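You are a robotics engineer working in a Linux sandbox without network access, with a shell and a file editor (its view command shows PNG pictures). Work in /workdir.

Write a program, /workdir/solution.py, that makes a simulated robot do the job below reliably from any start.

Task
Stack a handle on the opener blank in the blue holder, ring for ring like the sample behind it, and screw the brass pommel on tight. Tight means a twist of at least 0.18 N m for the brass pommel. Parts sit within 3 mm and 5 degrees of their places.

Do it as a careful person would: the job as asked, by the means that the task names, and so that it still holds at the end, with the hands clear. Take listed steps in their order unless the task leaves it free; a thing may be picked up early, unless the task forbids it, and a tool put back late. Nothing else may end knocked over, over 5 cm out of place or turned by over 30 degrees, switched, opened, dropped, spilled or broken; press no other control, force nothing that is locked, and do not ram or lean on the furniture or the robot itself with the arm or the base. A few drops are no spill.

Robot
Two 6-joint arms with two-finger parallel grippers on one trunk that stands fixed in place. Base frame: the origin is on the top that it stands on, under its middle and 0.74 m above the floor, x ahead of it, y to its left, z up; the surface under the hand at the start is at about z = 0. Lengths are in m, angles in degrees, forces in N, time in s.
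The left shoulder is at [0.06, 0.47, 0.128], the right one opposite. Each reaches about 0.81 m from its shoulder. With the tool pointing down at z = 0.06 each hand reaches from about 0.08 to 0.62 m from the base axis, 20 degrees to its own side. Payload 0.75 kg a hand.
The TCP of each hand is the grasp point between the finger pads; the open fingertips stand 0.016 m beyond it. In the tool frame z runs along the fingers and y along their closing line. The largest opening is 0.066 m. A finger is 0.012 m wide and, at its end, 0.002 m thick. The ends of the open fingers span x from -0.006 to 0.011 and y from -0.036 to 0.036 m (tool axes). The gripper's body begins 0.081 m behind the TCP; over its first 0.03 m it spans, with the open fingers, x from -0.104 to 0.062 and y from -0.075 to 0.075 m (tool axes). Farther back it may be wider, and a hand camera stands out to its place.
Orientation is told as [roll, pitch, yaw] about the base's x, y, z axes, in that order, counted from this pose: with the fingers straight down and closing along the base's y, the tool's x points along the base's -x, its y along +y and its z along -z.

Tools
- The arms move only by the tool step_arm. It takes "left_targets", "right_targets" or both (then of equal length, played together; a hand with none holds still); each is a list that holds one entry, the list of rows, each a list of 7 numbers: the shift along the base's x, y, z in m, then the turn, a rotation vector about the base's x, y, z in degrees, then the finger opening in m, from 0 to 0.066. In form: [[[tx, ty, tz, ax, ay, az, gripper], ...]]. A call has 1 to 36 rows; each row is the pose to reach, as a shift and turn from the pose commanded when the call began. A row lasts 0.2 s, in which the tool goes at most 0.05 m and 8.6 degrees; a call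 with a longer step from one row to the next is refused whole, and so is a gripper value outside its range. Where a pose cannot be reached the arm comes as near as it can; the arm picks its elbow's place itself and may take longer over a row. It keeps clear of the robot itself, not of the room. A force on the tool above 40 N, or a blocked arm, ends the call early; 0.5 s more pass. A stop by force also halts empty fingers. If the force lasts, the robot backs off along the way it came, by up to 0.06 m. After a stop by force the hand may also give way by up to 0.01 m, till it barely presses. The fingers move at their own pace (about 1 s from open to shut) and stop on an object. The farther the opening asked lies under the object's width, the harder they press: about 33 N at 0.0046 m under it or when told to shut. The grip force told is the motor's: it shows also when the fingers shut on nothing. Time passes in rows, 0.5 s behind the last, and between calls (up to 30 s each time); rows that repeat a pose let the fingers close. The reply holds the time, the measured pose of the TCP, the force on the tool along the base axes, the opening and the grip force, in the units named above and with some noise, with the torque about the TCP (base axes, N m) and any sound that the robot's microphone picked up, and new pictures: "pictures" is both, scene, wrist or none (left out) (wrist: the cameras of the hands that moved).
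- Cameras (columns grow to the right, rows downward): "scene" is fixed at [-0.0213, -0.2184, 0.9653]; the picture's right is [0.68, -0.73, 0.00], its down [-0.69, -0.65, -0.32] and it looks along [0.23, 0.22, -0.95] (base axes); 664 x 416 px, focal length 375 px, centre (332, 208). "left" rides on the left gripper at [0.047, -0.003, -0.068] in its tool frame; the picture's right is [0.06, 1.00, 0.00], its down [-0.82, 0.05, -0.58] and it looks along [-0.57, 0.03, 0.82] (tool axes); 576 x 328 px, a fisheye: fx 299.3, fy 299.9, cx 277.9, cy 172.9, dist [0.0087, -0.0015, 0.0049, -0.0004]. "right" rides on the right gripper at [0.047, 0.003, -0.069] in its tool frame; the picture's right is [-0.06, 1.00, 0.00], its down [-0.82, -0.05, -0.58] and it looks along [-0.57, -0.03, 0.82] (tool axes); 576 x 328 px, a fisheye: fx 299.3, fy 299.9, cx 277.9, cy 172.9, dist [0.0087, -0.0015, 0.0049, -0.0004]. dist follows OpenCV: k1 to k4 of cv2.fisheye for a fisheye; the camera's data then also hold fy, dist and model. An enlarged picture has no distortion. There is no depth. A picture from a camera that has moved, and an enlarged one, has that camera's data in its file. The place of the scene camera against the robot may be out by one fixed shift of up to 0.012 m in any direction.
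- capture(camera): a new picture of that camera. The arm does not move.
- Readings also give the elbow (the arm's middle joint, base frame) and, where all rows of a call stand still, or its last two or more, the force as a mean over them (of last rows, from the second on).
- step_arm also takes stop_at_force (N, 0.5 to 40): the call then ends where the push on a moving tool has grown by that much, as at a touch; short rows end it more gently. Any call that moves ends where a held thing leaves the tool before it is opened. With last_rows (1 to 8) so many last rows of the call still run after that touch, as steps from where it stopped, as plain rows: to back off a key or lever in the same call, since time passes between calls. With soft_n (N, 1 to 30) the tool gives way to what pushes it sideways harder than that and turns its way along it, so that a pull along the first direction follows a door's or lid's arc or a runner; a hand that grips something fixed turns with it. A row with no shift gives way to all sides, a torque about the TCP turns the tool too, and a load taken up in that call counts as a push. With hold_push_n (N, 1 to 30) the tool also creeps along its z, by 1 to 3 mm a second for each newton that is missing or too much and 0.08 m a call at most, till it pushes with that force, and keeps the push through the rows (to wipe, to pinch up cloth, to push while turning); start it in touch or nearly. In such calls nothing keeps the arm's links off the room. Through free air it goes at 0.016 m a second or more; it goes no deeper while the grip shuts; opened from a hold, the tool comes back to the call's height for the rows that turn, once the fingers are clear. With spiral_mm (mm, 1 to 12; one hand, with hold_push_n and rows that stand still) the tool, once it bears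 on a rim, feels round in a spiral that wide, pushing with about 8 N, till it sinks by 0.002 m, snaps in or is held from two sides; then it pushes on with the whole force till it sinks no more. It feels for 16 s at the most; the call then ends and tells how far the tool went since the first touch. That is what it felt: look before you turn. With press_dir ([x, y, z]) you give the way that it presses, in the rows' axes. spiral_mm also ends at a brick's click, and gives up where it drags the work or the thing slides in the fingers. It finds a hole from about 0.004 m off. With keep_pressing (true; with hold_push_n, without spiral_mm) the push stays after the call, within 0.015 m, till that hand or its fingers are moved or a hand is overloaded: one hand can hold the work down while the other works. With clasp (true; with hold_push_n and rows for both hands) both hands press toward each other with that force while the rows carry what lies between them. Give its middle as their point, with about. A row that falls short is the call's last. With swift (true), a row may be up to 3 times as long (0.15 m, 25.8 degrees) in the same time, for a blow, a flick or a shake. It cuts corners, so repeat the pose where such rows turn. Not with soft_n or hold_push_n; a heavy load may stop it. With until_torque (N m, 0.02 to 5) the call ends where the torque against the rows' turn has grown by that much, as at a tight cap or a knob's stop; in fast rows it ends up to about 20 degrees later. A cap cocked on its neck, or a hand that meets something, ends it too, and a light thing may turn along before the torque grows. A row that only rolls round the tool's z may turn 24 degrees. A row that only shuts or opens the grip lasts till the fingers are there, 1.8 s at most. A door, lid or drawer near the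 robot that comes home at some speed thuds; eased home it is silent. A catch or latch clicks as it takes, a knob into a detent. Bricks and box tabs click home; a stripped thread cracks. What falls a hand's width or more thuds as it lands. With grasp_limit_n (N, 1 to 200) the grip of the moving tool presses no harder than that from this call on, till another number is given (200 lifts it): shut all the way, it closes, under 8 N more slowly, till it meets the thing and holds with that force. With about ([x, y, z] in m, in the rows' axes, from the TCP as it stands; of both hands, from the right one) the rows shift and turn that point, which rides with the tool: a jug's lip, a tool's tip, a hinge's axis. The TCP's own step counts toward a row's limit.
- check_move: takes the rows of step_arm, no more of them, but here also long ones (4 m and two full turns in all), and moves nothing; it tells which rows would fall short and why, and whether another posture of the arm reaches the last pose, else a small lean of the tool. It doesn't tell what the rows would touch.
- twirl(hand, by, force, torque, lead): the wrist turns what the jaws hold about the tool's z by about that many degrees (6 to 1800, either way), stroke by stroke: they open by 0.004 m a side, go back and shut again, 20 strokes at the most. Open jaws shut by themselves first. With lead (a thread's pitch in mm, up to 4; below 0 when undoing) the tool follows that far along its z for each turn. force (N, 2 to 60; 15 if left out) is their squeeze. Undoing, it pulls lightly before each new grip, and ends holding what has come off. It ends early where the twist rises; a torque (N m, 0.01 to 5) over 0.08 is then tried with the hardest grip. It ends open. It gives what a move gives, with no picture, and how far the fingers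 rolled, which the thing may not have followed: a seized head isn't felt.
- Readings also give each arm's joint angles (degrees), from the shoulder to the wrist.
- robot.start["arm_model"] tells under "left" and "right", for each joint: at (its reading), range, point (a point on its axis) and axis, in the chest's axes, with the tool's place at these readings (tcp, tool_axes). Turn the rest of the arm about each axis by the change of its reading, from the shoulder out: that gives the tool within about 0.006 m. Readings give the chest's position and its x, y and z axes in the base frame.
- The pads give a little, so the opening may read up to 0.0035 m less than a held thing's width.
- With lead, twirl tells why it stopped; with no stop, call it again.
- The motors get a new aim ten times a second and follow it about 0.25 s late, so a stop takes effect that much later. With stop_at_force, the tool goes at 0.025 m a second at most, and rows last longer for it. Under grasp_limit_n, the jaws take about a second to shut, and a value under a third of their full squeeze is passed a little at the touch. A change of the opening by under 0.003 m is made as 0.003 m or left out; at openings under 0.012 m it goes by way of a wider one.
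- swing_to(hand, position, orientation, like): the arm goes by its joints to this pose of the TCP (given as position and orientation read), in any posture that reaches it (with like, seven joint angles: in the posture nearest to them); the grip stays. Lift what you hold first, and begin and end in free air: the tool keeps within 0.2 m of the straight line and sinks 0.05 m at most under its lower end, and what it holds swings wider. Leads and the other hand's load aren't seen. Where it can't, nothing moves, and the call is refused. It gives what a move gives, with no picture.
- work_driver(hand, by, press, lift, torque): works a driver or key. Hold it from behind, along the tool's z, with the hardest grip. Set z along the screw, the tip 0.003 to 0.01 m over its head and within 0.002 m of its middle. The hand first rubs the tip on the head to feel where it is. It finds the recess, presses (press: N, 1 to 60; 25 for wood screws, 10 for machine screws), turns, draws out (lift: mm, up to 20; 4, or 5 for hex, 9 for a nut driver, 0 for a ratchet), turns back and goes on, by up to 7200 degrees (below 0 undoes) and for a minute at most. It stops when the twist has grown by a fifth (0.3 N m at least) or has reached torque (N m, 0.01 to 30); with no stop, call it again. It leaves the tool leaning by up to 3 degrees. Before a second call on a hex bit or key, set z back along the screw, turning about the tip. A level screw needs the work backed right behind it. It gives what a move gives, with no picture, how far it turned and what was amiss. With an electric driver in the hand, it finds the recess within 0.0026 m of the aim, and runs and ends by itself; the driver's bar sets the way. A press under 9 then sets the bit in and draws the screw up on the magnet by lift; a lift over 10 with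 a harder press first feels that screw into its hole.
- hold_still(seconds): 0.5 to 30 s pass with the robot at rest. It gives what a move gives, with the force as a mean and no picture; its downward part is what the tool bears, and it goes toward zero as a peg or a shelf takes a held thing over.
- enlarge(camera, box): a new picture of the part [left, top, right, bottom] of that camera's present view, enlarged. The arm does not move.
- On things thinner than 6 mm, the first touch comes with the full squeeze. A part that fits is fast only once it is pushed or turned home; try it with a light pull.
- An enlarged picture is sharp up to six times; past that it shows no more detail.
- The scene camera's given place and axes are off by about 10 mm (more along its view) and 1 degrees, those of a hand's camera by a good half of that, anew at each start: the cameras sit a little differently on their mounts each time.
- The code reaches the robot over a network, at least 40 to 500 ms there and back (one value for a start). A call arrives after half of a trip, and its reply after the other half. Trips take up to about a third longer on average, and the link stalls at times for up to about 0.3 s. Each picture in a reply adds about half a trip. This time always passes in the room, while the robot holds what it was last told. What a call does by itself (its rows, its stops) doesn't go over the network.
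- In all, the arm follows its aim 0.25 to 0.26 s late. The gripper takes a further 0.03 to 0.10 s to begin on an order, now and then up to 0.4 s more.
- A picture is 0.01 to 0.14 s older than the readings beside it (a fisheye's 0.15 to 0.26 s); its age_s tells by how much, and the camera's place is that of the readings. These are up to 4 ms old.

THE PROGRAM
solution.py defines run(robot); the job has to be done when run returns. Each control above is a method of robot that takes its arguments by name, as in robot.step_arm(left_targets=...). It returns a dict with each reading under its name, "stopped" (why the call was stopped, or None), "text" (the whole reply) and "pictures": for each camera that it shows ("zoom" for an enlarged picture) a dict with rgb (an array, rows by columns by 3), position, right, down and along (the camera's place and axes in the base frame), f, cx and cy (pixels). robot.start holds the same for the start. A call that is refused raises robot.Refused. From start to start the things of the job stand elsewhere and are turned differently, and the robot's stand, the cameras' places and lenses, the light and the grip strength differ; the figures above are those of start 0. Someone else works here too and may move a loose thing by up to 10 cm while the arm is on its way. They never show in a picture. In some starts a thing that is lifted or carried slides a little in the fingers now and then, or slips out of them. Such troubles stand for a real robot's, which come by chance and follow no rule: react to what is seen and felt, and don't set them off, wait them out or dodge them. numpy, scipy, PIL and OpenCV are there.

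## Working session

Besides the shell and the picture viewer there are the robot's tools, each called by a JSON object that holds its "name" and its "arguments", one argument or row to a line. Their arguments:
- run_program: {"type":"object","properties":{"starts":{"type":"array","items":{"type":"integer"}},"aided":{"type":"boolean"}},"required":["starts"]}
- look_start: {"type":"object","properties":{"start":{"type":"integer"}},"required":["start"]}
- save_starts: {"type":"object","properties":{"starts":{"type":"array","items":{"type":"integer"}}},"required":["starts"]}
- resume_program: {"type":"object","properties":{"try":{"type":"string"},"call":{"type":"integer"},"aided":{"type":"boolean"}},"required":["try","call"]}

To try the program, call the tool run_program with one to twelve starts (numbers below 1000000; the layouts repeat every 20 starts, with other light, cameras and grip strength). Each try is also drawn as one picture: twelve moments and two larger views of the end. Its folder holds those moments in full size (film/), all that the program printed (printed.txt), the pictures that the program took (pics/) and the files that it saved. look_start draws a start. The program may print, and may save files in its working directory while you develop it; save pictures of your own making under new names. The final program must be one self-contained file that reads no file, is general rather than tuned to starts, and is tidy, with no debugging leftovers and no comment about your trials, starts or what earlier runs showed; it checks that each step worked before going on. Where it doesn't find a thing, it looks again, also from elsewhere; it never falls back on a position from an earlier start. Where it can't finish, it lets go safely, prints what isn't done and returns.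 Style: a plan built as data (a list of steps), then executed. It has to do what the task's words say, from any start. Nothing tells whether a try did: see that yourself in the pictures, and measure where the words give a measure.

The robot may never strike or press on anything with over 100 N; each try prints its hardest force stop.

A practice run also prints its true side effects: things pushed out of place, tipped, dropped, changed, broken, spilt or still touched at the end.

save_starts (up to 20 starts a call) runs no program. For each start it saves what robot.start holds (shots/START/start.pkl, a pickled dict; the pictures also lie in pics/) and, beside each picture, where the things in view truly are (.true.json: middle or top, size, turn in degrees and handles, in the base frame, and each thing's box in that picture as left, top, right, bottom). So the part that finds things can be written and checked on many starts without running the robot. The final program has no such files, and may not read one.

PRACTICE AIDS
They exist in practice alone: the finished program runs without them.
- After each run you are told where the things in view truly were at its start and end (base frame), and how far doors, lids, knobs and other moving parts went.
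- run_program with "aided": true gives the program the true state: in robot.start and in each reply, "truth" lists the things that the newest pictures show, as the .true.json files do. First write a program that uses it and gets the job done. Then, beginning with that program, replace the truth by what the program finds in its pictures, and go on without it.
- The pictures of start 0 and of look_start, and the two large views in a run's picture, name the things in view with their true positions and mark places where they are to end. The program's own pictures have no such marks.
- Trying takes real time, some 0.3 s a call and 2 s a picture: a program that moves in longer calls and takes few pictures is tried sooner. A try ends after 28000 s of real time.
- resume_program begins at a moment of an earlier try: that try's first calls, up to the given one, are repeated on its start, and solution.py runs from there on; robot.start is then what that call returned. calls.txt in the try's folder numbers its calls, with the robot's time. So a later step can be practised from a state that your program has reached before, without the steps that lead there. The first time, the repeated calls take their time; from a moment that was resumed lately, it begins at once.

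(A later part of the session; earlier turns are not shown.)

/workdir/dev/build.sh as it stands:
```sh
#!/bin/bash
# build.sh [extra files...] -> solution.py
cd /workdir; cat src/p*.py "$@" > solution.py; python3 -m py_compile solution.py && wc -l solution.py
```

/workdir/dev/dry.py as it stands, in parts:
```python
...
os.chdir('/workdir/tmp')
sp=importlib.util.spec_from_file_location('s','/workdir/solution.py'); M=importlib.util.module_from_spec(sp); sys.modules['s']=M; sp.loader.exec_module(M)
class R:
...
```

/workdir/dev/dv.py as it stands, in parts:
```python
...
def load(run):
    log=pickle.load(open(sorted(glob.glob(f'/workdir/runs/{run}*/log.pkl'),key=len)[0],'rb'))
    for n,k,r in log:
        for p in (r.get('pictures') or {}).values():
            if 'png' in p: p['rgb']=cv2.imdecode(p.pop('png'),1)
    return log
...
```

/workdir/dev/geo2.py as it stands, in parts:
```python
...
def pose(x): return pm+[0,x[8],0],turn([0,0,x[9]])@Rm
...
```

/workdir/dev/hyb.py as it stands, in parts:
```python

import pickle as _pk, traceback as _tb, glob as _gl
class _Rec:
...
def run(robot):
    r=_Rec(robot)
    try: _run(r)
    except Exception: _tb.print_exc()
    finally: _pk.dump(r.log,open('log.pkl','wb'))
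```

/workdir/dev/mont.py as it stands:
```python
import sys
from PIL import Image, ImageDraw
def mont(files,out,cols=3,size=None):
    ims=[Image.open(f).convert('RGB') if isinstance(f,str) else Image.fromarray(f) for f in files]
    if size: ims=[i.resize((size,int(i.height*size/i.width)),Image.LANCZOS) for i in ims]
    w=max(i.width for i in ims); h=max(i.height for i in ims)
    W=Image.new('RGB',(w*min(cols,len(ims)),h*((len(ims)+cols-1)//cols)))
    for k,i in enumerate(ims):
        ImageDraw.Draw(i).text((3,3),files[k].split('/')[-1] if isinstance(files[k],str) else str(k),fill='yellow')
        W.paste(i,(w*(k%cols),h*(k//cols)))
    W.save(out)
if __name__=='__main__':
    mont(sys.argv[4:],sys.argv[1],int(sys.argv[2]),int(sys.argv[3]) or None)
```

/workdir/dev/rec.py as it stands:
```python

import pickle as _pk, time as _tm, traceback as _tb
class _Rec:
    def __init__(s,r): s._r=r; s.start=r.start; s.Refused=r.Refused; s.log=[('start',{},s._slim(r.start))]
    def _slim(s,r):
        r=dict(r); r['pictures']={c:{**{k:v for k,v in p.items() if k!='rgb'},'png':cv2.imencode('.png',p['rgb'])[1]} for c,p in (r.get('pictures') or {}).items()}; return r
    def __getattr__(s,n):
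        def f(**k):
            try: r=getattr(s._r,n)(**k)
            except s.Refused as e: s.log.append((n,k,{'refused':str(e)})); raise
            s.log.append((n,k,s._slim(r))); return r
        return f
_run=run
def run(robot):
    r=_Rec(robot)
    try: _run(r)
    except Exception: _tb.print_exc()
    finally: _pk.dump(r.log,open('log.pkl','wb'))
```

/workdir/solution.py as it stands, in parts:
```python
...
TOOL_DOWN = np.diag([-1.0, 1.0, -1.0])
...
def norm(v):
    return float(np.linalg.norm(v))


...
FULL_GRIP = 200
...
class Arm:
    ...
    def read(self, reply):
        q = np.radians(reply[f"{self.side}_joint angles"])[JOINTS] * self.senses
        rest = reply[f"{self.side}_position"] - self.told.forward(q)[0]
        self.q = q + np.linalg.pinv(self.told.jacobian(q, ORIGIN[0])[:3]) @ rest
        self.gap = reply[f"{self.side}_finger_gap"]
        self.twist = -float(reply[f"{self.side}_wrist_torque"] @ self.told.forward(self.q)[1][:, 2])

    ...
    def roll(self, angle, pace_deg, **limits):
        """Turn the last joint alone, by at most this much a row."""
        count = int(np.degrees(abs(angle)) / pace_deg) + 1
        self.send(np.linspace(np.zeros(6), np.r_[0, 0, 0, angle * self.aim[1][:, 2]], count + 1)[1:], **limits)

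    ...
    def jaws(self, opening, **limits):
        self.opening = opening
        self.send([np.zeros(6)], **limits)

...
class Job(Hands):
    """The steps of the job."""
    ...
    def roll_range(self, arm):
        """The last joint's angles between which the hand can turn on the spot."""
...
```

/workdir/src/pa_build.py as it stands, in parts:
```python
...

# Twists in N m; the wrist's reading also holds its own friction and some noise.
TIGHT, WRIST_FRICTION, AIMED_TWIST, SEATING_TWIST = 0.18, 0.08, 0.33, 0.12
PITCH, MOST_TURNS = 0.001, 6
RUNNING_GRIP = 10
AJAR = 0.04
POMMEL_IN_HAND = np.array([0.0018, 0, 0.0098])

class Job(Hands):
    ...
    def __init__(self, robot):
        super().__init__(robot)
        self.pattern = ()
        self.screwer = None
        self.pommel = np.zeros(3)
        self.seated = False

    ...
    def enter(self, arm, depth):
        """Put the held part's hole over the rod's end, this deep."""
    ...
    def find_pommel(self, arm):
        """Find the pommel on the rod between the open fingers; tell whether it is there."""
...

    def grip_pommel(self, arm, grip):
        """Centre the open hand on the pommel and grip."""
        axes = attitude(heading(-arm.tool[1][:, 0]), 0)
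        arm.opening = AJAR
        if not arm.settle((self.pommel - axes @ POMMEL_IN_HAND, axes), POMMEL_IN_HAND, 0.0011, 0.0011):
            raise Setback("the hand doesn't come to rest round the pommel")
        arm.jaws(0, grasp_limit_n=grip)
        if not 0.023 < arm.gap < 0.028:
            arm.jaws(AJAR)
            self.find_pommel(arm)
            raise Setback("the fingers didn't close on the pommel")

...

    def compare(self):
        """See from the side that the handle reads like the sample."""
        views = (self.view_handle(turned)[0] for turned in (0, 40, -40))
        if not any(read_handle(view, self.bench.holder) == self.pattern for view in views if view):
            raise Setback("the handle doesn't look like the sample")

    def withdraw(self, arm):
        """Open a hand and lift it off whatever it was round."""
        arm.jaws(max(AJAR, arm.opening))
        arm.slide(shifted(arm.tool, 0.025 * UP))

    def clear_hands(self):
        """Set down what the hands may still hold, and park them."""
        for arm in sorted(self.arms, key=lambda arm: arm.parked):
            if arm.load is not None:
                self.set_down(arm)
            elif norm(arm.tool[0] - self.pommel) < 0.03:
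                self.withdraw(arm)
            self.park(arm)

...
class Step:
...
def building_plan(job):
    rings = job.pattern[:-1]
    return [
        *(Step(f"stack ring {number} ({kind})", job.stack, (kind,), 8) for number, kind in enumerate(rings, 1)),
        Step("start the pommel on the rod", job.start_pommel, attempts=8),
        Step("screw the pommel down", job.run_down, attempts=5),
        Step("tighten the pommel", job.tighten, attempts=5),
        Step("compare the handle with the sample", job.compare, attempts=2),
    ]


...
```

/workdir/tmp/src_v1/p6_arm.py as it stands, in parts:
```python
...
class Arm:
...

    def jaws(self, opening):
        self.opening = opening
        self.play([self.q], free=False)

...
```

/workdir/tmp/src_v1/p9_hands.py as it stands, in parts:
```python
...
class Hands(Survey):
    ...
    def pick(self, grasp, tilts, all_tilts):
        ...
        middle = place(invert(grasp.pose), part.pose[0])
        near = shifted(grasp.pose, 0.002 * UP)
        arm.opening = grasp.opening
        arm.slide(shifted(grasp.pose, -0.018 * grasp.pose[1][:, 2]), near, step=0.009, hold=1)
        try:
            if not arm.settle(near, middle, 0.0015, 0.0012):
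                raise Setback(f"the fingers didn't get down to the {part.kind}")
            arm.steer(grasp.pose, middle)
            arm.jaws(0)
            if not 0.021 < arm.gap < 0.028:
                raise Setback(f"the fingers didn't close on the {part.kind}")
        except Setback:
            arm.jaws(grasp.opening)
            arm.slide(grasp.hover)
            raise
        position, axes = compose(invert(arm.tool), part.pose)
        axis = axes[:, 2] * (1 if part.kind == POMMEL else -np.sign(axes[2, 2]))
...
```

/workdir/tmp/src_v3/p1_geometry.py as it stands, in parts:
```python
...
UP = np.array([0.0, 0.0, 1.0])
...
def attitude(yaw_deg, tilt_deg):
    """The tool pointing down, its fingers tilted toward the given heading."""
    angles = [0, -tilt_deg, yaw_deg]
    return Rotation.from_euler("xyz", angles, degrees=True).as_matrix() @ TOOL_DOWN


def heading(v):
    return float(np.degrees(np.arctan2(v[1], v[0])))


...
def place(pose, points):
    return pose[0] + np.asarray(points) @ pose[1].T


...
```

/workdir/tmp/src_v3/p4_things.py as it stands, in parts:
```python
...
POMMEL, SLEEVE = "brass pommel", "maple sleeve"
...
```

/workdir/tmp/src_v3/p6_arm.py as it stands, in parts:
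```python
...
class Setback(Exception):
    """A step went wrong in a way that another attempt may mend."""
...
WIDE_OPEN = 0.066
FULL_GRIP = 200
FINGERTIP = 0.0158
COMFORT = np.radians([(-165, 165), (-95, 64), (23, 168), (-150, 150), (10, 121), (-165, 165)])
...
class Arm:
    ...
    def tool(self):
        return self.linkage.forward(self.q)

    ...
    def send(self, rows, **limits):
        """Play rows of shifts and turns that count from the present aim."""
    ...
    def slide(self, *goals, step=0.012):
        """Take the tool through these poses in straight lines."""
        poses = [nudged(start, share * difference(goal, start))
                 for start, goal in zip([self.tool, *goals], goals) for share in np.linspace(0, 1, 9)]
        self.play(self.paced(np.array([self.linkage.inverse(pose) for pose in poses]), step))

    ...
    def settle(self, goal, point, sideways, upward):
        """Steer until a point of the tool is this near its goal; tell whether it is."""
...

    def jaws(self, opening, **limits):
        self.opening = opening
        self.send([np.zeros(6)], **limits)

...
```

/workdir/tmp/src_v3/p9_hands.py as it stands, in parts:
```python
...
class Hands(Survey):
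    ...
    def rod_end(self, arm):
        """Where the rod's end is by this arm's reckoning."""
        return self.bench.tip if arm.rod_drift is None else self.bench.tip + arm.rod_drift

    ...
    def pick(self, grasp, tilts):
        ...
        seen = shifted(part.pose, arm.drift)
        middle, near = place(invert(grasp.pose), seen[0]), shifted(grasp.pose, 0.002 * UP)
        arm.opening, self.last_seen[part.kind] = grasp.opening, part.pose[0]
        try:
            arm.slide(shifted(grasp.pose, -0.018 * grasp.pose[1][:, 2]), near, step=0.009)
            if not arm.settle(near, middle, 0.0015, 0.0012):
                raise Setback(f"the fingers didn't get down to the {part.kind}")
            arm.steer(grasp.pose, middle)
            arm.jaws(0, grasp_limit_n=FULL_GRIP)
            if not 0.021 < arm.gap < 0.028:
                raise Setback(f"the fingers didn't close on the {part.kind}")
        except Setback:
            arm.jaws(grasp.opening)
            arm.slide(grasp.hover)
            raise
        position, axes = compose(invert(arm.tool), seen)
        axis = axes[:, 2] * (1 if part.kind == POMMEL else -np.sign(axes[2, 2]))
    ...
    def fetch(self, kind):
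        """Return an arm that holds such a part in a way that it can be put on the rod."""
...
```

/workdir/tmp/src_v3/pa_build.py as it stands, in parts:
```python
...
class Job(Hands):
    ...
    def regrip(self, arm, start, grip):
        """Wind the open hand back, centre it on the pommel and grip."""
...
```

View /workdir/tmp/m.png

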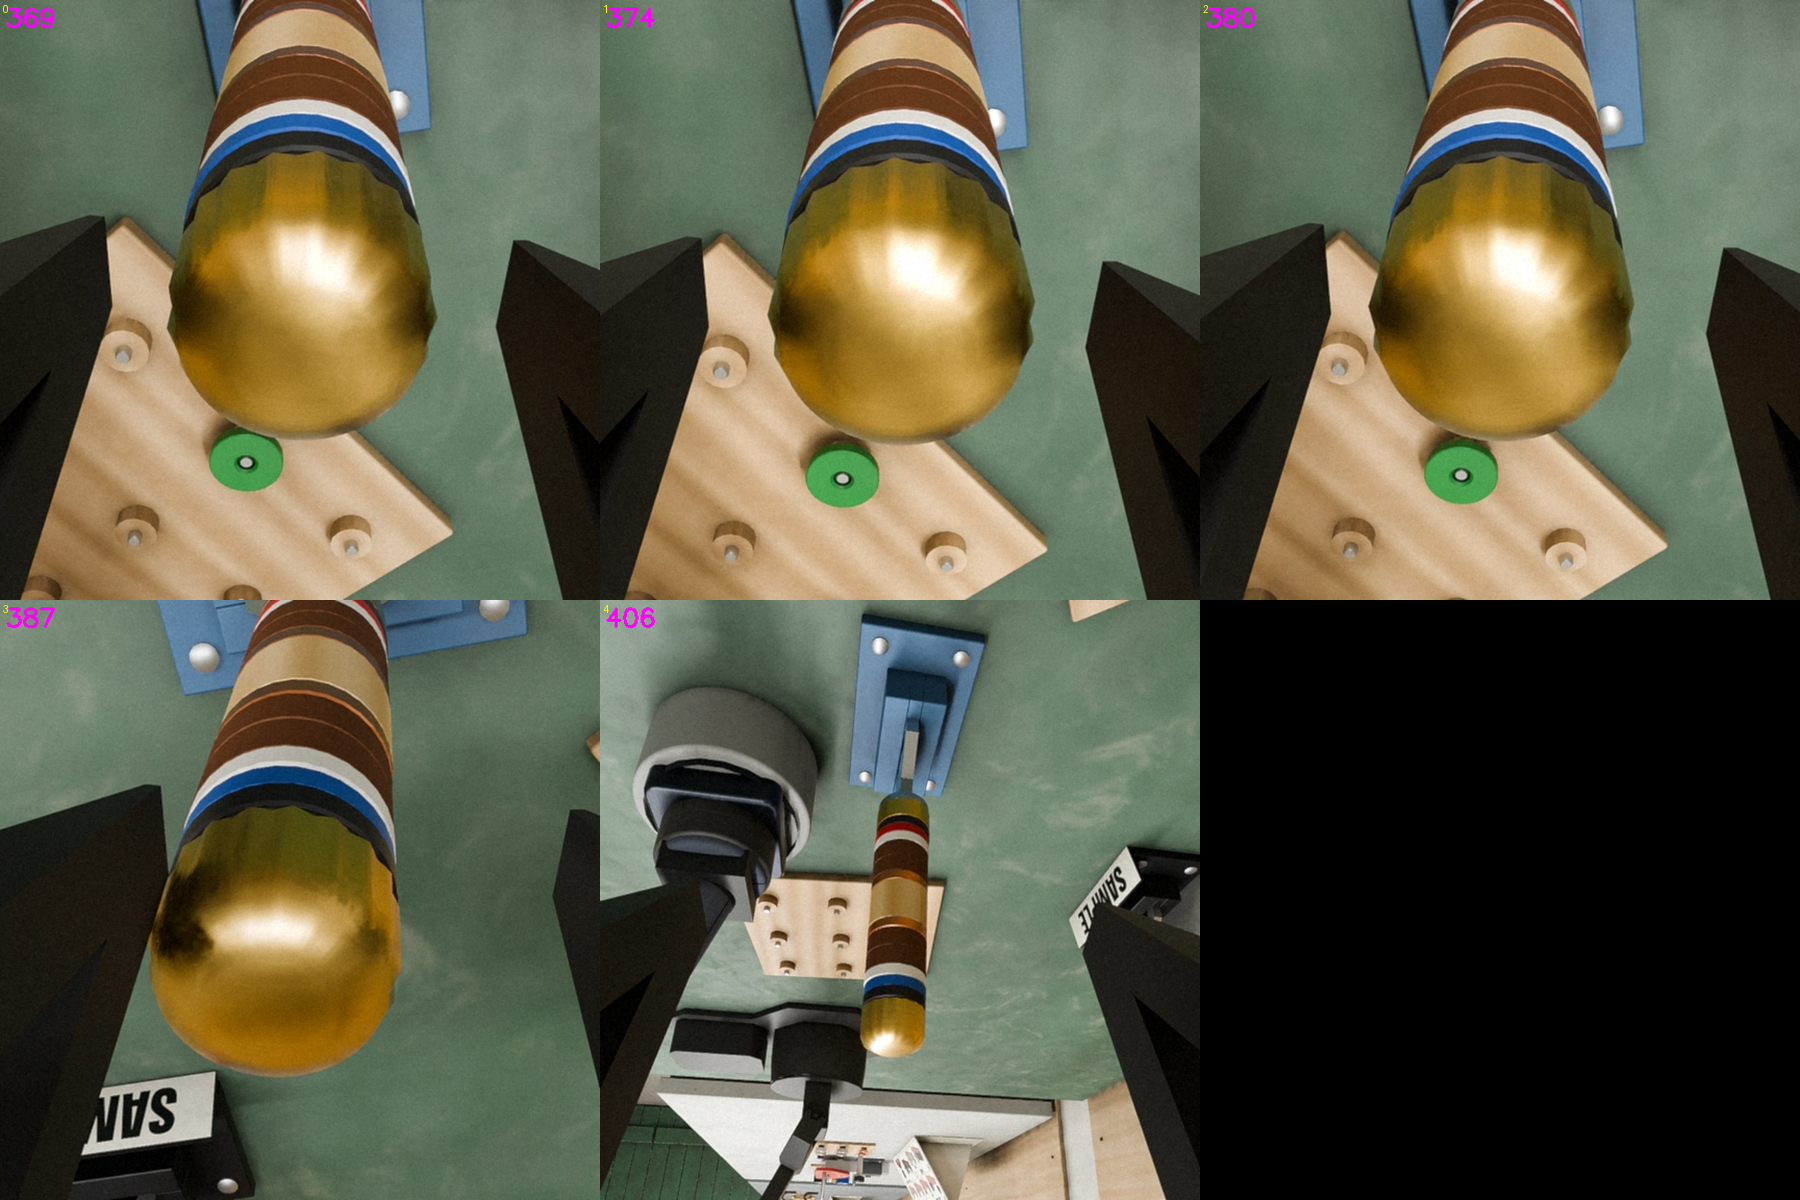

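```bash
cd /workdir; python3 - <<'E'
import sys; sys.path.insert(0,'/workdir/dev')
from dv import *
for d in sorted(glob.glob('runs/0[12]*/log.pkl')):
    L=pickle.load(open(d,'rb')); out={'fw':[], 'bw':[]}
    for i,(n,k,r) in enumerate(L):
        for h in ('left','right'):
            if n=='step_arm' and h+'_targets' in k and not r.get('stopped') and 'refused' not in r:
                row=np.array(k[h+'_targets'][0][-1])
                if np.abs(row[:3]).max()<1e-6 and norm(row[3:6])>40:
                    R=Rotation.from_euler('xyz',r[h+'_orientation'],degrees=True).as_matrix()@TOOL_DOWN
                    tw=-np.array(r[h+'_wrist_torque'])@R[:,2]
                    out['fw' if row[3:6]@R[:,2]>0 else 'bw'].append(round(float(tw),2))
    if out['fw']: print(d[5:16],out)
E
python3 - <<'E'
s=open('/workdir/runs/018_start3/solution.py').read(); s=s[:s.index('import pickle as _pk')]
s+='''
RESUME=('018_start3',305)
NSTEP=0
def tighten(self):
    arm = self.screwer
    self.regrip(arm, min(arm.q[5], self.roll_range(arm)[1] - 2), FULL_GRIP)
    T=[]
    for k in range(NSTEP):
        arm.roll(np.radians(3), 4); T.append(round(arm.twist,2))
    print(T)
    arm.jaws(0.04)
    sys.exit()
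import sys
Job.tighten=tighten
print=lambda *a,p=print: p(*a) if not str(a[0]).startswith('tops') else None
'''+open('/workdir/dev/hyb.py').read().replace('except Exception: _tb.print_exc()','except SystemExit: pass')
open('/workdir/solution.py','w').write(s)
E
```

```text
012_start3/ {'fw': [0.03, -0.0, -0.0, -0.01, 0.02, 0.01, 0.0, 0.03, -0.01, 0.0, -0.01, -0.01, -0.01, -0.02, 0.03, -0.01, 0.01], 'bw': []}
018_start3/ {'fw': [0.02, 0.01, 0.03, 0.02], 'bw': [0.03, 0.01, -0.01, -0.03]}
019_start3/ {'fw': [0.02, 0.01, 0.03, 0.02], 'bw': [0.03, 0.01, -0.01, -0.03]}
021_start1/ {'fw': [0.02, 0.01, 0.01, 0.03, 0.07, 0.06, 0.04, 0.09, 0.03], 'bw': [0.02, -0.02, -0.0, -0.03, -0.03, -0.02, -0.0, -0.02, -0.03, -0.0]}
```

{"name": "resume_program", "arguments": {
  "try": "018_start3",
  "call": 305
}}

```text
start 3: the program ran to its end; ended at 511 s after 1 calls; force stops 0; side effects: none; picture: runs/022_start3/film.png
truly, at the start (base frame, m): brass ferrule middle [0.221, 0.128, 0.023], turned -68.0 degrees; black spacer middle [0.248, -0.211, 0.02], turned -112.0 degrees; red spacer middle [0.188, 0.052, 0.02], turned -68.0 degrees; white spacer middle [0.258, -0.34, 0.02], turned -112.0 degrees; leather washer middle [0.253, 0.203, 0.022], turned -68.0 degrees; leather washer middle [0.205, -0.319, 0.022], turned -112.0 degrees; copper ring middle [0.145, 0.16, 0.02], turned -68.0 degrees; maple sleeve middle [0.297, -0.022, 0.01], turned 79.0 degrees; copper ring middle [0.302, -0.233, 0.02], turned -112.0 degrees; leather washer middle [0.296, 0.095, 0.022], turned -68.0 degrees; leather washer middle [0.356, -0.254, 0.022], turned -112.0 degrees; white spacer middle [0.226, -0.265, 0.02], turned -112.0 degrees; blue spacer middle [0.199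, 0.182, 0.02], turned -68.0 degrees; black spacer middle [0.275, 0.149, 0.02], turned -68.0 degrees; brass pommel middle [0.254, -0.387, 0.009], turned 82.0 degrees; opener blank middle [0.3, -0.1, 0.1], turned -90.0 degrees
truly, at the end (base frame, m): brass ferrule middle [0.3, -0.1, 0.082], turned -36.0 degrees; black spacer middle [0.3, -0.1, 0.089], turned -94.0 degrees; red spacer middle [0.3, -0.1, 0.094], turned -72.0 degrees; white spacer middle [0.3, -0.1, 0.17], turned -72.0 degrees; leather washer middle [0.3, -0.1, 0.154], turned -39.0 degrees; leather washer middle [0.3, -0.1, 0.106], turned -88.0 degrees; copper ring middle [0.3, -0.1, 0.147], turned -35.0 degrees; maple sleeve middle [0.3, -0.1, 0.135], turned 175.0 degrees; copper ring middle [0.3, -0.1, 0.122], turned -84.0 degrees; leather washer middle [0.3, -0.1, 0.163], turned -39.0 degrees; leather washer middle [0.3, -0.1, 0.115], turned -76.0 degrees; white spacer middle [0.3, -0.1, 0.099], turned -93.0 degrees; blue spacer middle [0.3, -0.1, 0.175], turned -44.0 degrees; black spacer middle [0.3, -0.1, 0.18], turned -41.0 degrees; brass pommel middle [0.3, -0.1, 0.192], turned -164.0 degrees; opener blank middle [0.3, -0.1, 0.1], turned -90.0 degrees
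[]
```

```bash
cd /workdir; sed -i 's/^NSTEP=0/NSTEP=4/' solution.py
```

```text
(no output)
```

{"name": "resume_program", "arguments": {
  "try": "018_start3",
  "call": 305
}}

```text
start 3: the program ran to its end; ended at 516 s after 5 calls; force stops 0; side effects: none; picture: runs/023_start3/film.png
truly, at the start (base frame, m): brass ferrule middle [0.221, 0.128, 0.023], turned -68.0 degrees; black spacer middle [0.248, -0.211, 0.02], turned -112.0 degrees; red spacer middle [0.188, 0.052, 0.02], turned -68.0 degrees; white spacer middle [0.258, -0.34, 0.02], turned -112.0 degrees; leather washer middle [0.253, 0.203, 0.022], turned -68.0 degrees; leather washer middle [0.205, -0.319, 0.022], turned -112.0 degrees; copper ring middle [0.145, 0.16, 0.02], turned -68.0 degrees; maple sleeve middle [0.297, -0.022, 0.01], turned 79.0 degrees; copper ring middle [0.302, -0.233, 0.02], turned -112.0 degrees; leather washer middle [0.296, 0.095, 0.022], turned -68.0 degrees; leather washer middle [0.356, -0.254, 0.022], turned -112.0 degrees; white spacer middle [0.226, -0.265, 0.02], turned -112.0 degrees; blue spacer middle [0.199, 0.182, 0.02], turned -68.0 degrees; black spacer middle [0.275, 0.149, 0.02], turned -68.0 degrees; brass pommel middle [0.254, -0.387, 0.009], turned 82.0 degrees; opener blank middle [0.3, -0.1, 0.1], turned -90.0 degrees
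truly, at the end (base frame, m): brass ferrule middle [0.3, -0.1, 0.082], turned -36.0 degrees; black spacer middle [0.3, -0.1, 0.089], turned -94.0 degrees; red spacer middle [0.3, -0.1, 0.094], turned -73.0 degrees; white spacer middle [0.3, -0.1, 0.17], turned -73.0 degrees; leather washer middle [0.3, -0.1, 0.154], turned -39.0 degrees; leather washer middle [0.3, -0.1, 0.106], turned -89.0 degrees; copper ring middle [0.3, -0.1, 0.147], turned -36.0 degrees; maple sleeve middle [0.3, -0.1, 0.135], turned 174.0 degrees; copper ring middle [0.3, -0.1, 0.122], turned -85.0 degrees; leather washer middle [0.3, -0.1, 0.163], turned -40.0 degrees; leather washer middle [0.3, -0.1, 0.115], turned -76.0 degrees; white spacer middle [0.3, -0.1, 0.099], turned -94.0 degrees; blue spacer middle [0.3, -0.1, 0.175], turned -45.0 degrees; black spacer middle [0.3, -0.1, 0.18], turned -42.0 degrees; brass pommel middle [0.3, -0.1, 0.192], turned -168.0 degrees; opener blank middle [0.3, -0.1, 0.1], turned -91.0 degrees
[0.03, 0.14, 0.26, 0.23]
```

```bash
cd /workdir; sed -i 's/^NSTEP=4/NSTEP=8/' solution.py
```

```text
(no output)
```

{"name": "resume_program", "arguments": {
  "try": "018_start3",
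  "call": 305
}}

```text
start 3: the program ran to its end; ended at 519 s after 9 calls; force stops 0; side effects: none; picture: runs/024_start3/film.png
truly, at the start (base frame, m): brass ferrule middle [0.221, 0.128, 0.023], turned -68.0 degrees; black spacer middle [0.248, -0.211, 0.02], turned -112.0 degrees; red spacer middle [0.188, 0.052, 0.02], turned -68.0 degrees; white spacer middle [0.258, -0.34, 0.02], turned -112.0 degrees; leather washer middle [0.253, 0.203, 0.022], turned -68.0 degrees; leather washer middle [0.205, -0.319, 0.022], turned -112.0 degrees; copper ring middle [0.145, 0.16, 0.02], turned -68.0 degrees; maple sleeve middle [0.297, -0.022, 0.01], turned 79.0 degrees; copper ring middle [0.302, -0.233, 0.02], turned -112.0 degrees; leather washer middle [0.296, 0.095, 0.022], turned -68.0 degrees; leather washer middle [0.356, -0.254, 0.022], turned -112.0 degrees; white spacer middle [0.226, -0.265, 0.02], turned -112.0 degrees; blue spacer middle [0.199, 0.182, 0.02], turned -68.0 degrees; black spacer middle [0.275, 0.149, 0.02], turned -68.0 degrees; brass pommel middle [0.254, -0.387, 0.009], turned 82.0 degrees; opener blank middle [0.3, -0.1, 0.1], turned -90.0 degrees
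truly, at the end (base frame, m): brass ferrule middle [0.3, -0.1, 0.082], turned -36.0 degrees; black spacer middle [0.3, -0.1, 0.089], turned -94.0 degrees; red spacer middle [0.3, -0.1, 0.094], turned -73.0 degrees; white spacer middle [0.3, -0.1, 0.17], turned -73.0 degrees; leather washer middle [0.3, -0.1, 0.154], turned -40.0 degrees; leather washer middle [0.3, -0.1, 0.106], turned -89.0 degrees; copper ring middle [0.3, -0.1, 0.147], turned -36.0 degrees; maple sleeve middle [0.3, -0.1, 0.135], turned 174.0 degrees; copper ring middle [0.3, -0.1, 0.122], turned -85.0 degrees; leather washer middle [0.3, -0.1, 0.163], turned -40.0 degrees; leather washer middle [0.3, -0.1, 0.115], turned -76.0 degrees; white spacer middle [0.3, -0.1, 0.099], turned -94.0 degrees; blue spacer middle [0.3, -0.1, 0.175], turned -45.0 degrees; black spacer middle [0.3, -0.1, 0.18], turned -42.0 degrees; brass pommel middle [0.3, -0.1, 0.192], turned -178.0 degrees; opener blank middle [0.3, -0.1, 0.1], turned -91.0 degrees
[0.03, 0.14, 0.25, 0.23, 0.25, 0.28, 0.33, 0.41]
```

```bash
cd /workdir; python3 - <<'E'
s=open('src/pa_build.py').read()
a=s.index('    def grip_pommel(self'); b=s.index('    def compare(self')
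s=s[:a]+'''    def grip_pommel(self, arm):
        """Centre the open hand on the pommel and grip."""
        axes = attitude(heading(-arm.tool[1][:, 0]), 0)
        arm.opening = AJAR
        if not arm.settle((self.pommel - axes @ POMMEL_IN_HAND, axes), POMMEL_IN_HAND, 0.0011, 0.0011):
            raise Setback("the hand doesn't come to rest round the pommel")
        arm.jaws(0)
        if not FIRM_GAP < arm.gap < 0.028:
            self.wind_back(arm)
            raise Setback("the fingers didn't close on the pommel")

    def wind_back(self, arm):
        """Let the pommel go and turn the hand back, after a miss to other flutes; tell whether the pommel is there."""
        arm.jaws(AJAR)
        arm.roll(self.roll_range(arm)[0] + np.radians(10) * (self.misses % 3) - arm.q[5], 23)
        return self.find_pommel(arm)

    def stroke(self, arm):
        """Turn the gripped pommel as far as the wrist goes or till it seats; return by how many turns."""
        start = arm.q[5]
        try:
            arm.roll(np.clip(self.roll_range(arm)[1] - start, 0, np.radians(320)), 9, until_torque=SEATING_TWIST)
            self.seated = arm.gap < FIRM_GAP
        except Halt:
            self.seated = True
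        turns = (arm.q[5] - start) / (2 * np.pi)
        self.pommel = self.pommel - PITCH * turns * UP
        return turns

    def start_pommel(self):
        """Set the pommel on the rod, start it on its thread and see that it stays there."""
        arm = self.screwer = self.fetch(POMMEL)
        self.enter(arm, 0.007)
        self.pommel, self.last_seen[POMMEL] = place(arm.tool, arm.load.pose[0]), self.bench.tip
        arm.load = None
        self.stroke(arm)
        if not self.wind_back(arm):
            self.withdraw(arm)
            raise Setback("the pommel didn't stay on the rod")
        self.plumb = self.pommel

    def run_down(self):
        """Turn the pommel, stroke by stroke, till it seats."""
        arm, turns = self.screwer, 0
        while not self.seated:
            if turns > MOST_TURNS:
                raise Setback("the pommel doesn't seat")
            self.grip_pommel(arm)
            turns += max(0.15, self.stroke(arm))
            self.wind_back(arm)

    def tighten(self):
        """Turn the seated pommel on in small steps, till the twist is ample or the fingers begin to slip."""
        self.run_down()
        arm, felt = self.screwer, [0.0]
        self.grip_pommel(arm)
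        with suppress(Halt):
            while len(felt) < 15 and max(felt) - 0.05 < felt[-1] < AMPLE_TWIST and arm.gap > FIRM_GAP:
                before = arm.twist
                arm.roll(np.radians(3), 4)
                felt.append((before + arm.twist) / 2)
        print("DBG twists", np.round(felt, 2).tolist())
        if max(felt) < TIGHT + TWIST_DOUBT:
            self.seated, self.misses = max(felt) > SEATING_TWIST, self.misses + 1
            self.wind_back(arm)
            raise Setback(f"the twist rose to only {max(felt):.2f} N m")

    def straighten(self):
        """See that the twist hasn't left the blank wedged aslant in its holder, or stand it up."""
        arm = self.screwer
        if not self.wind_back(arm):
            raise Setback("the pommel doesn't show on the rod")
        lean = (self.pommel - self.plumb) * [1, 1, 0]
        print("DBG lean", (1000 * (self.pommel - self.plumb)).round(1), (1000 * (self.plumb - self.rod_end(arm))).round(1))
        if norm(lean) > 0.002:
            self.grip_pommel(arm)
            self.pommel = self.pommel - lean - 0.001 * UP
            arm.slide((self.pommel - arm.tool[1] @ POMMEL_IN_HAND, arm.tool[1]), step=0.002)
            raise Setback(f"the handle leant by {1000 * norm(lean):.0f} mm")
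        self.withdraw(arm)

'''+s[b:]
s=s.replace('''# Twists in N m; the wrist's reading also holds its own friction and some noise.
TIGHT, WRIST_FRICTION, AIMED_TWIST, SEATING_TWIST = 0.18, 0.08, 0.33, 0.12
PITCH, MOST_TURNS = 0.001, 6
RUNNING_GRIP = 10
AJAR = 0.04
''','''# Twists in N m; the doubt covers the friction and the noise in the wrist's reading.
SEATING_TWIST, TIGHT, TWIST_DOUBT, AMPLE_TWIST = 0.1, 0.18, 0.06, 0.28
PITCH, MOST_TURNS = 0.001, 6
FIRM_GAP, AJAR = 0.024, 0.04
''')
s=s.replace('''        self.screwer = None
        self.pommel = np.zeros(3)
''','''        self.screwer = self.pommel = self.plumb = None
''')
s=s.replace('''            elif norm(arm.tool[0] - self.pommel) < 0.03:''','''            elif arm is self.screwer and norm(arm.tool[0] - self.rod_end(arm)) < 0.03:''')
s=s.replace('''        Step("compare the handle''','''        Step("leave the handle upright", job.straighten, attempts=4),
        Step("compare the handle''')
open('src/pa_build.py','w').write(s)
for f,a,b in (('src/p9_hands.py','arm.jaws(0, grasp_limit_n=FULL_GRIP)','arm.jaws(0)'),('src/p6_arm.py','FULL_GRIP = 200\n',''),('src/p6_arm.py','''    def jaws(self, opening, **limits):
        self.opening = opening
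        self.send([np.zeros(6)], **limits)''','''    def jaws(self, opening):
        self.opening = opening
        self.send([np.zeros(6)])''')):
    t=open(f).read(); assert a in t; open(f,'w').write(t.replace(a,b))
E
python3 - <<'E'
import sys; sys.path.insert(0,'/workdir/dev')
from dv import *
for run in ('018_start3','009_start7','009_start0','007_start0'):
    try: L=load(run)
    except Exception as e: continue
    o=[]
    for i,(n,k,r) in enumerate(L):
        for h in('left','right'):
            if h+'_targets' in k and 'refused' not in r and k[h+'_targets'][0][-1][6]==0 and len(k[h+'_targets'][0])==1 and not any(k[h+'_targets'][0][0][:6]):
                p=next(x[2] for x in L[i-1::-1] if 't' in x[2])
                o.append((k.get('grasp_limit_n'),round(r['t']-p['t'],1),r[h+'_gripper_force']))
    print(run,o[:6])
E
```

```text
018_start3 [(200, 1.0, 24.6), (200, 1.0, 24.2), (200, 1.0, 24.3), (200, 1.2, 23.9), (200, 1.2, 23.8), (200, 1.0, 24.0)]
009_start7 [(None, 1.3, 23.3), (None, 1.3, 22.6)]
009_start0 []
007_start0 []
```

```bash
cd /workdir; sed -i 's/FIRM_GAP, AJAR = 0.024, 0.04/FIRM_GAP, AJAR = 0.0235, 0.04/' src/pa_build.py; dev/build.sh tmp/x.py dev/hyb.py
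```

```text
2065 solution.py
```

{"name": "resume_program", "arguments": {
  "try": "018_start1",
  "call": 322
}}

```text
start 1: the program ran to its end; ended at 687 s after 71 calls; force stops 0; side effects: none; picture: runs/025_start1/film.png
truly, at the start (base frame, m): brass ferrule middle [0.192, 0.234, 0.023], turned -57.0 degrees; black spacer middle [0.011, -0.136, 0.02], turned -84.0 degrees; red spacer middle [0.175, 0.154, 0.02], turned -57.0 degrees; white spacer middle [0.081, -0.246, 0.02], turned -84.0 degrees; leather washer middle [0.209, 0.314, 0.022], turned -57.0 degrees; leather washer middle [0.023, -0.251, 0.022], turned -84.0 degrees; copper ring middle [0.112, 0.251, 0.02], turned -57.0 degrees; maple sleeve middle [0.165, 0.028, 0.01], turned 125.0 degrees; copper ring middle [0.069, -0.13, 0.02], turned -84.0 degrees; leather washer middle [0.272, 0.217, 0.022], turned -57.0 degrees; leather washer middle [0.127, -0.124, 0.022], turned -84.0 degrees; white spacer middle [0.017, -0.194, 0.02], turned -84.0 degrees; blue spacer middle [0.16, 0.283, 0.02], turned -57.0 degrees; black spacer middle [0.241, 0.266, 0.02], turned -57.0 degrees; brass pommel middle [0.075, -0.188, 0.026], turned -84.0 degrees; left ring board middle [0.192, 0.234, 0.011], turned -57.0 degrees
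truly, at the end (base frame, m): brass ferrule middle [0.1, 0.05, 0.082], turned -66.0 degrees; black spacer middle [0.1, 0.05, 0.18], turned -49.0 degrees; red spacer middle [0.1, 0.05, 0.094], turned -56.0 degrees; white spacer middle [0.1, 0.05, 0.17], turned -44.0 degrees; leather washer middle [0.1, 0.05, 0.154], turned -86.0 degrees; leather washer middle [0.1, 0.05, 0.106], turned -86.0 degrees; copper ring middle [0.1, 0.05, 0.122], turned -53.0 degrees; maple sleeve middle [0.1, 0.05, 0.135], turned -176.0 degrees; copper ring middle [0.1, 0.05, 0.147], turned -30.0 degrees; leather washer middle [0.1, 0.05, 0.163], turned -79.0 degrees; leather washer middle [0.1, 0.05, 0.115], turned -32.0 degrees; white spacer middle [0.1, 0.05, 0.099], turned -53.0 degrees; blue spacer middle [0.1, 0.05, 0.175], turned -64.0 degrees; black spacer middle [0.1, 0.05, 0.089], turned -82.0 degrees; brass pommel middle [0.1, 0.05, 0.192], turned -6.0 degrees; left ring board middle [0.192, 0.236, 0.011], turned -57.0 degrees
find the boards, the holder and the sample: the boards, the holder and the sample aren't all to be seen
stack ring 5 (leather washer): the leather washer caught on the rod's end
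stack ring 6 (leather washer): the leather washer doesn't show on the stack
DBG twists [0.0, 0.07, 0.19, 0.22, 0.22, 0.24, 0.27, 0.26, 0.21]
DBG lean [-0.2  0.  -3.3] [ 0.5 -0.4  3.6]
The handle is stacked and its pommel is tight.
```

```bash
cd /workdir; dev/build.sh dev/rec.py
```

```text
2015 solution.py
```

{"name": "run_program", "arguments": {
  "starts": [27,20,24,34]
}}

```text
start 27: the program ran to its end; ended at 661 s after 357 calls; force stops 0; side effects: none; picture: runs/026_start27/film.png
truly, at the start (base frame, m): brass ferrule middle [0.123, 0.253, 0.023], turned -71.0 degrees; black spacer middle [0.108, -0.114, 0.02], turned -60.0 degrees; red spacer middle [0.087, 0.179, 0.02], turned -71.0 degrees; white spacer middle [0.216, -0.186, 0.02], turned -60.0 degrees; leather washer middle [0.159, 0.326, 0.022], turned -71.0 degrees; leather washer middle [0.165, -0.215, 0.022], turned -60.0 degrees; copper ring middle [0.049, 0.289, 0.02], turned -71.0 degrees; maple sleeve middle [0.319, 0.198, 0.01], turned -10.0 degrees; copper ring middle [0.158, -0.085, 0.02], turned -60.0 degrees; leather washer middle [0.197, 0.217, 0.022], turned -71.0 degrees; leather washer middle [0.208, -0.056, 0.022], turned -60.0 degrees; white spacer middle [0.137, -0.164, 0.02], turned -60.0 degrees; blue spacer middle [0.104, 0.308, 0.02], turned -71.0 degrees; black spacer middle [0.178, 0.272, 0.02], turned -71.0 degrees; brass pommel middle [0.237, -0.223, 0.009], turned -119.0 degrees; left ring board middle [0.123, 0.253, 0.011], turned -71.0 degrees
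truly, at the end (base frame, m): brass ferrule middle [0.15, 0.1, 0.082], turned -59.0 degrees; black spacer middle [0.15, 0.1, 0.18], turned -44.0 degrees; red spacer middle [0.15, 0.1, 0.094], turned -55.0 degrees; white spacer middle [0.15, 0.1, 0.17], turned -27.0 degrees; leather washer middle [0.15, 0.1, 0.163], turned -5.0 degrees; leather washer middle [0.15, 0.1, 0.106], turned -30.0 degrees; copper ring middle [0.15, 0.1, 0.147], turned -25.0 degrees; maple sleeve middle [0.15, 0.1, 0.135], turned -21.0 degrees; copper ring middle [0.15, 0.1, 0.122], turned -41.0 degrees; leather washer middle [0.15, 0.1, 0.154], turned -74.0 degrees; leather washer middle [0.15, 0.1, 0.115], turned -37.0 degrees; white spacer middle [0.15, 0.1, 0.099], turned -39.0 degrees; blue spacer middle [0.15, 0.1, 0.175], turned 14.0 degrees; black spacer middle [0.15, 0.1, 0.089], turned -79.0 degrees; brass pommel middle [0.15, 0.1, 0.192], turned -5.0 degrees; left ring board middle [0.125, 0.254, 0.011], turned -70.0 degrees
start the pommel on the rod: the brass pommel can't be reached as it lies
start the pommel on the rod: the brass pommel can't be reached as it lies
start the pommel on the rod: no brass pommel is found within reach
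start the pommel on the rod: the brass pommel doesn't keep its place
start the pommel on the rod: the brass pommel can't be reached as it lies
start the pommel on the rod: no brass pommel is found within reach
start the pommel on the rod: the brass pommel isn't where it was
DBG twists [0.0, 0.07, 0.16, 0.19, 0.21, 0.24, 0.27, 0.28, 0.3]
DBG lean [-0.  -0.3 -3.2] [-0.  -0.2  3.8]
The handle is stacked and its pommel is tight.

start 20: the program ran to its end; ended at 494 s after 329 calls; force stops 0; side effects: none; picture: runs/026_start20/film.png
truly, at the start (base frame, m): brass ferrule middle [0.398, 0.182, 0.023], turned -57.0 degrees; black spacer middle [0.1, -0.171, 0.02], turned -80.0 degrees; red spacer middle [0.381, 0.102, 0.02], turned -57.0 degrees; white spacer middle [0.177, -0.275, 0.02], turned -80.0 degrees; leather washer middle [0.416, 0.262, 0.022], turned -57.0 degrees; leather washer middle [0.12, -0.285, 0.022], turned -80.0 degrees; copper ring middle [0.318, 0.199, 0.02], turned -57.0 degrees; maple sleeve middle [0.263, -0.173, 0.01], turned 101.0 degrees; copper ring middle [0.157, -0.161, 0.02], turned -80.0 degrees; leather washer middle [0.478, 0.164, 0.022], turned -57.0 degrees; leather washer middle [0.214, -0.151, 0.022], turned -80.0 degrees; white spacer middle [0.11, -0.228, 0.02], turned -80.0 degrees; blue spacer middle [0.367, 0.231, 0.02], turned -57.0 degrees; black spacer middle [0.447, 0.213, 0.02], turned -57.0 degrees; brass pommel middle [0.155, -0.233, 0.022], turned 95.0 degrees; opener blank middle [0.25, 0.0, 0.1], turned -90.0 degrees
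truly, at the end (base frame, m): brass ferrule middle [0.25, 0.0, 0.082], turned -68.0 degrees; black spacer middle [0.25, 0.0, 0.089], turned -81.0 degrees; red spacer middle [0.25, 0.0, 0.094], turned -66.0 degrees; white spacer middle [0.25, 0.0, 0.17], turned -56.0 degrees; leather washer middle [0.25, 0.0, 0.154], turned -80.0 degrees; leather washer middle [0.25, 0.0, 0.106], turned -69.0 degrees; copper ring middle [0.25, 0.0, 0.147], turned -68.0 degrees; maple sleeve middle [0.25, 0.0, 0.135], turned 163.0 degrees; copper ring middle [0.25, 0.0, 0.122], turned -70.0 degrees; leather washer middle [0.25, 0.0, 0.163], turned -39.0 degrees; leather washer middle [0.25, 0.0, 0.115], turned -61.0 degrees; white spacer middle [0.25, 0.0, 0.099], turned -78.0 degrees; blue spacer middle [0.25, 0.0, 0.175], turned -100.0 degrees; black spacer middle [0.25, 0.0, 0.18], turned -44.0 degrees; brass pommel middle [0.25, 0.0, 0.192], turned -140.0 degrees; yellow spacer middle [0.234, -0.265, 0.02], turned -80.0 degrees
stack ring 13 (blue spacer): the rod's end doesn't show
DBG twists [0.0, 0.11, 0.28, 0.28, 0.27, 0.24, 0.18]
DBG lean [-0.1  0.5 -4.8] [-0.3 -0.2  5.2]
The handle is stacked and its pommel is tight.

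start 24: the program ran to its end; ended at 629 s after 349 calls; force stops 0; side effects: none; picture: runs/026_start24/film.png
truly, at the start (base frame, m): brass ferrule middle [0.299, 0.268, 0.023], turned -55.0 degrees; black spacer middle [0.213, -0.143, 0.02], turned -70.0 degrees; red spacer middle [0.285, 0.187, 0.02], turned -55.0 degrees; white spacer middle [0.308, -0.232, 0.02], turned -70.0 degrees; leather washer middle [0.313, 0.349, 0.022], turned -55.0 degrees; leather washer middle [0.254, -0.252, 0.022], turned -70.0 degrees; copper ring middle [0.218, 0.282, 0.02], turned -55.0 degrees; maple sleeve middle [0.46, 0.147, 0.01], turned 1.0 degrees; copper ring middle [0.268, -0.123, 0.02], turned -70.0 degrees; leather washer middle [0.38, 0.254, 0.022], turned -55.0 degrees; leather washer middle [0.322, -0.103, 0.022], turned -70.0 degrees; white spacer middle [0.233, -0.198, 0.02], turned -70.0 degrees; blue spacer middle [0.266, 0.315, 0.02], turned -55.0 degrees; black spacer middle [0.347, 0.302, 0.02], turned -55.0 degrees; brass pommel middle [0.308, -0.259, 0.018], turned 18.0 degrees; left ring board middle [0.299, 0.268, 0.011], turned -55.0 degrees
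truly, at the end (base frame, m): brass ferrule middle [0.3, 0.05, 0.082], turned -59.0 degrees; black spacer middle [0.3, 0.05, 0.18], turned -57.0 degrees; red spacer middle [0.3, 0.05, 0.094], turned -49.0 degrees; white spacer middle [0.3, 0.05, 0.17], turned -33.0 degrees; leather washer middle [0.3, 0.05, 0.154], turned -80.0 degrees; leather washer middle [0.3, 0.05, 0.106], turned -38.0 degrees; copper ring middle [0.3, 0.05, 0.122], turned -54.0 degrees; maple sleeve middle [0.3, 0.05, 0.135], turned -7.0 degrees; copper ring middle [0.3, 0.05, 0.147], turned -55.0 degrees; leather washer middle [0.3, 0.05, 0.115], turned -3.0 degrees; leather washer middle [0.3, 0.05, 0.163], turned -47.0 degrees; white spacer middle [0.3, 0.05, 0.099], turned -48.0 degrees; blue spacer middle [0.3, 0.05, 0.175], turned -60.0 degrees; black spacer middle [0.3, 0.05, 0.089], turned -66.0 degrees; brass pommel middle [0.3, 0.05, 0.192], turned -136.0 degrees; left ring board middle [0.299, 0.268, 0.011], turned -55.0 degrees
stack ring 8 (maple sleeve): the maple sleeve isn't where it was
start the pommel on the rod: the brass pommel isn't where it was
DBG twists [0.0, 0.08, 0.21, 0.23, 0.24, 0.22, 0.25, 0.3]
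DBG lean [ 0.4  0.3 -3.4] [ 0.8 -0.1  3.8]
The handle is stacked and its pommel is tight.

start 34: the program ran to its end; ended at 694 s after 375 calls; force stops 0; side effects: none; picture: runs/026_start34/film.png
truly, at the start (base frame, m): brass ferrule middle [0.176, 0.236, 0.023], turned -53.0 degrees; black spacer middle [0.175, -0.118, 0.02], turned -76.0 degrees; red spacer middle [0.165, 0.155, 0.02], turned -53.0 degrees; white spacer middle [0.26, -0.216, 0.02], turned -76.0 degrees; leather washer middle [0.187, 0.317, 0.022], turned -53.0 degrees; leather washer middle [0.203, -0.23, 0.022], turned -76.0 degrees; copper ring middle [0.095, 0.247, 0.02], turned -53.0 degrees; maple sleeve middle [0.418, 0.128, 0.01], turned 51.0 degrees; copper ring middle [0.231, -0.104, 0.02], turned -76.0 degrees; leather washer middle [0.257, 0.225, 0.022], turned -53.0 degrees; leather washer middle [0.287, -0.089, 0.022], turned -76.0 degrees; white spacer middle [0.189, -0.174, 0.02], turned -76.0 degrees; blue spacer middle [0.141, 0.282, 0.02], turned -53.0 degrees; black spacer middle [0.222, 0.271, 0.02], turned -53.0 degrees; brass pommel middle [0.243, -0.141, 0.022], turned 83.0 degrees; yellow spacer middle [0.316, -0.202, 0.02], turned -76.0 degrees
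truly, at the end (base frame, m): brass ferrule middle [0.25, 0.05, 0.082], turned -38.0 degrees; black spacer middle [0.25, 0.05, 0.18], turned -140.0 degrees; red spacer middle [0.25, 0.05, 0.094], turned -39.0 degrees; white spacer middle [0.25, 0.05, 0.17], turned -46.0 degrees; leather washer middle [0.25, 0.05, 0.115], turned -98.0 degrees; leather washer middle [0.25, 0.05, 0.106], turned -51.0 degrees; copper ring middle [0.25, 0.05, 0.122], turned -21.0 degrees; maple sleeve middle [0.25, 0.05, 0.135], turned 114.0 degrees; copper ring middle [0.25, 0.05, 0.147], turned -54.0 degrees; leather washer middle [0.25, 0.05, 0.154], turned -50.0 degrees; leather washer middle [0.25, 0.05, 0.163], turned -51.0 degrees; white spacer middle [0.25, 0.05, 0.099], turned -56.0 degrees; blue spacer middle [0.25, 0.05, 0.175], turned -69.0 degrees; black spacer middle [0.25, 0.05, 0.089], turned -58.0 degrees; brass pommel middle [0.25, 0.05, 0.192], turned -146.0 degrees; left ring board middle [0.176, 0.236, 0.011], turned -53.0 degrees
stack ring 8 (maple sleeve): the maple sleeve can't be reached as it lies
stack ring 8 (maple sleeve): the maple sleeve can't be reached as it lies
stack ring 8 (maple sleeve): the maple sleeve isn't where it was
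stack ring 11 (leather washer): the leather washer isn't where it was
stack ring 13 (blue spacer): the rod's end doesn't show
DBG twists [0.0, 0.08, 0.08, 0.1, 0.17, 0.24, 0.29]
DBG lean [-0.   0.1 -2.6] [ 0.8 -0.1  3. ]
The handle is stacked and its pommel is tight.
```

```bash
cd /workdir/dev; python3 tr.py 026_start27 255 325 1 2>&1 | cut -c1-200
```

```text
[256 t413] inspect r brass pommel [ 241.4 -229.8    9. ] tilt 0 drift [-0.7  0.8  0. ]
[257 t416] settle True [-0.8  0.7  0.2]
[260 t419] SET DOWN right
[265 t431] PICK l brass pommel [139.3  -0.8   9. ] cost 0.72 tilt 0 mid [ 1.5 -0.  10. ] tilts [0]
[268 t441] inspect l brass pommel [138.6  -6.3   2.4] tilt 24 drift [ 0.  -0.   2.1]
[268 t441] !! start the pommel on the rod: the brass pommel can't be reached as it lies
[268 t441] PICK l brass pommel [138.6  -6.3   2.4] cost 3.29 tilt 4 mid [ 4.  0. 14.] tilts (0, -20, -40, -55, 20, 26, 32, 38, 45, 54, 63)
[270 t449] inspect l brass pommel [143.7  -4.3   0.2] tilt 36 drift [ 0.  -0.   2.1]
[270 t449] !! start the pommel on the rod: the brass pommel can't be reached as it lies
[270 t449] !! start the pommel on the rod: no brass pommel is found within reach
[270 t449] SEARCH ('brass pommel',) {'thorough': True}
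[274 t467] PICK l brass pommel [139.   11.8  22.3] cost 0.24 tilt 28 mid [4. 0. 7.] tilts (0, -20, -40, -55, 20, 26, 32, 38, 45, 54, 63)
[276 t474] inspect l brass pommel [139.    2.4  12.8] tilt 62 drift [ 0.  -0.   2.1]
[278 t479] inspect l brass pommel [139.4  -3.9   8.6] tilt 16 drift [ 0.  -0.   2.1]
[280 t482] inspect l brass pommel [141.4  -3.    4.5] tilt 28 drift [ 0.  -0.   2.1]
[282 t486] inspect l brass pommel [139.2  -3.9   8.8] tilt 11 drift [ 0.  -0.   2.1]
[282 t486] !! start the pommel on the rod: the brass pommel doesn't keep its place
[282 t486] PICK l brass pommel [139.2  -3.9   8.8] cost 1.36 tilt 11 mid [ 1.5  0.  11. ] tilts (0, -20, -40, -55, 20, 26, 32, 38, 45, 54, 63)
[284 t491] inspect l brass pommel [137.9  -0.3   9. ] tilt 0 drift [0. 0. 5.]
[286 t495] inspect l brass pommel [138.6  -5.9   0.6] tilt 23 drift [0. 0. 5.]
[286 t495] !! start the pommel on the rod: the brass pommel can't be reached as it lies
[286 t495] !! start the pommel on the rod: no brass pommel is found within reach
[286 t495] SEARCH ('brass pommel',) {'thorough': True}
[290 t515] PICK l brass pommel [179.9 276.2  20.3] cost 1.40 tilt 26 mid [ 1.5 -0.   9. ] tilts [0]
[292 t522] !! start the pommel on the rod: the brass pommel isn't where it was
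[292 t522] SEARCH ('brass pommel',) {'thorough': False}
[296 t532] PICK l brass pommel [142.4   1.9   9. ] cost 0.72 tilt 0 mid [ 1.5  0.  10. ] tilts [0]
[298 t538] inspect l brass pommel [142.4   1.9   9. ] tilt 0 drift [-4.6 -2.4  6.5]
[299 t540] settle True [-1.1  0.9 -0.9]
[304 t550] load [1.8 0.8 8.1] [ 0. -0. -1.] was [ 1.9 -0.   8.6] [ 0.  0. -1.]
[304 t550] tip [147.4  98.8 197.3]
[306 t553] settle True [-0.1  0.5 -1.6]
[308 t555] load [1.9 0.8 7.9] [ 0. -0. -1.] was [1.8 0.8 8.1] [ 0. -0. -1.]
[313 t572] settle True [-0.4 -0.  -0.7]
[319 t588] settle True [-0.2 -0.2 -0.5]
[325 t604] settle True [ 0.2  0.2 -0.5]
End 326 step_arm
```

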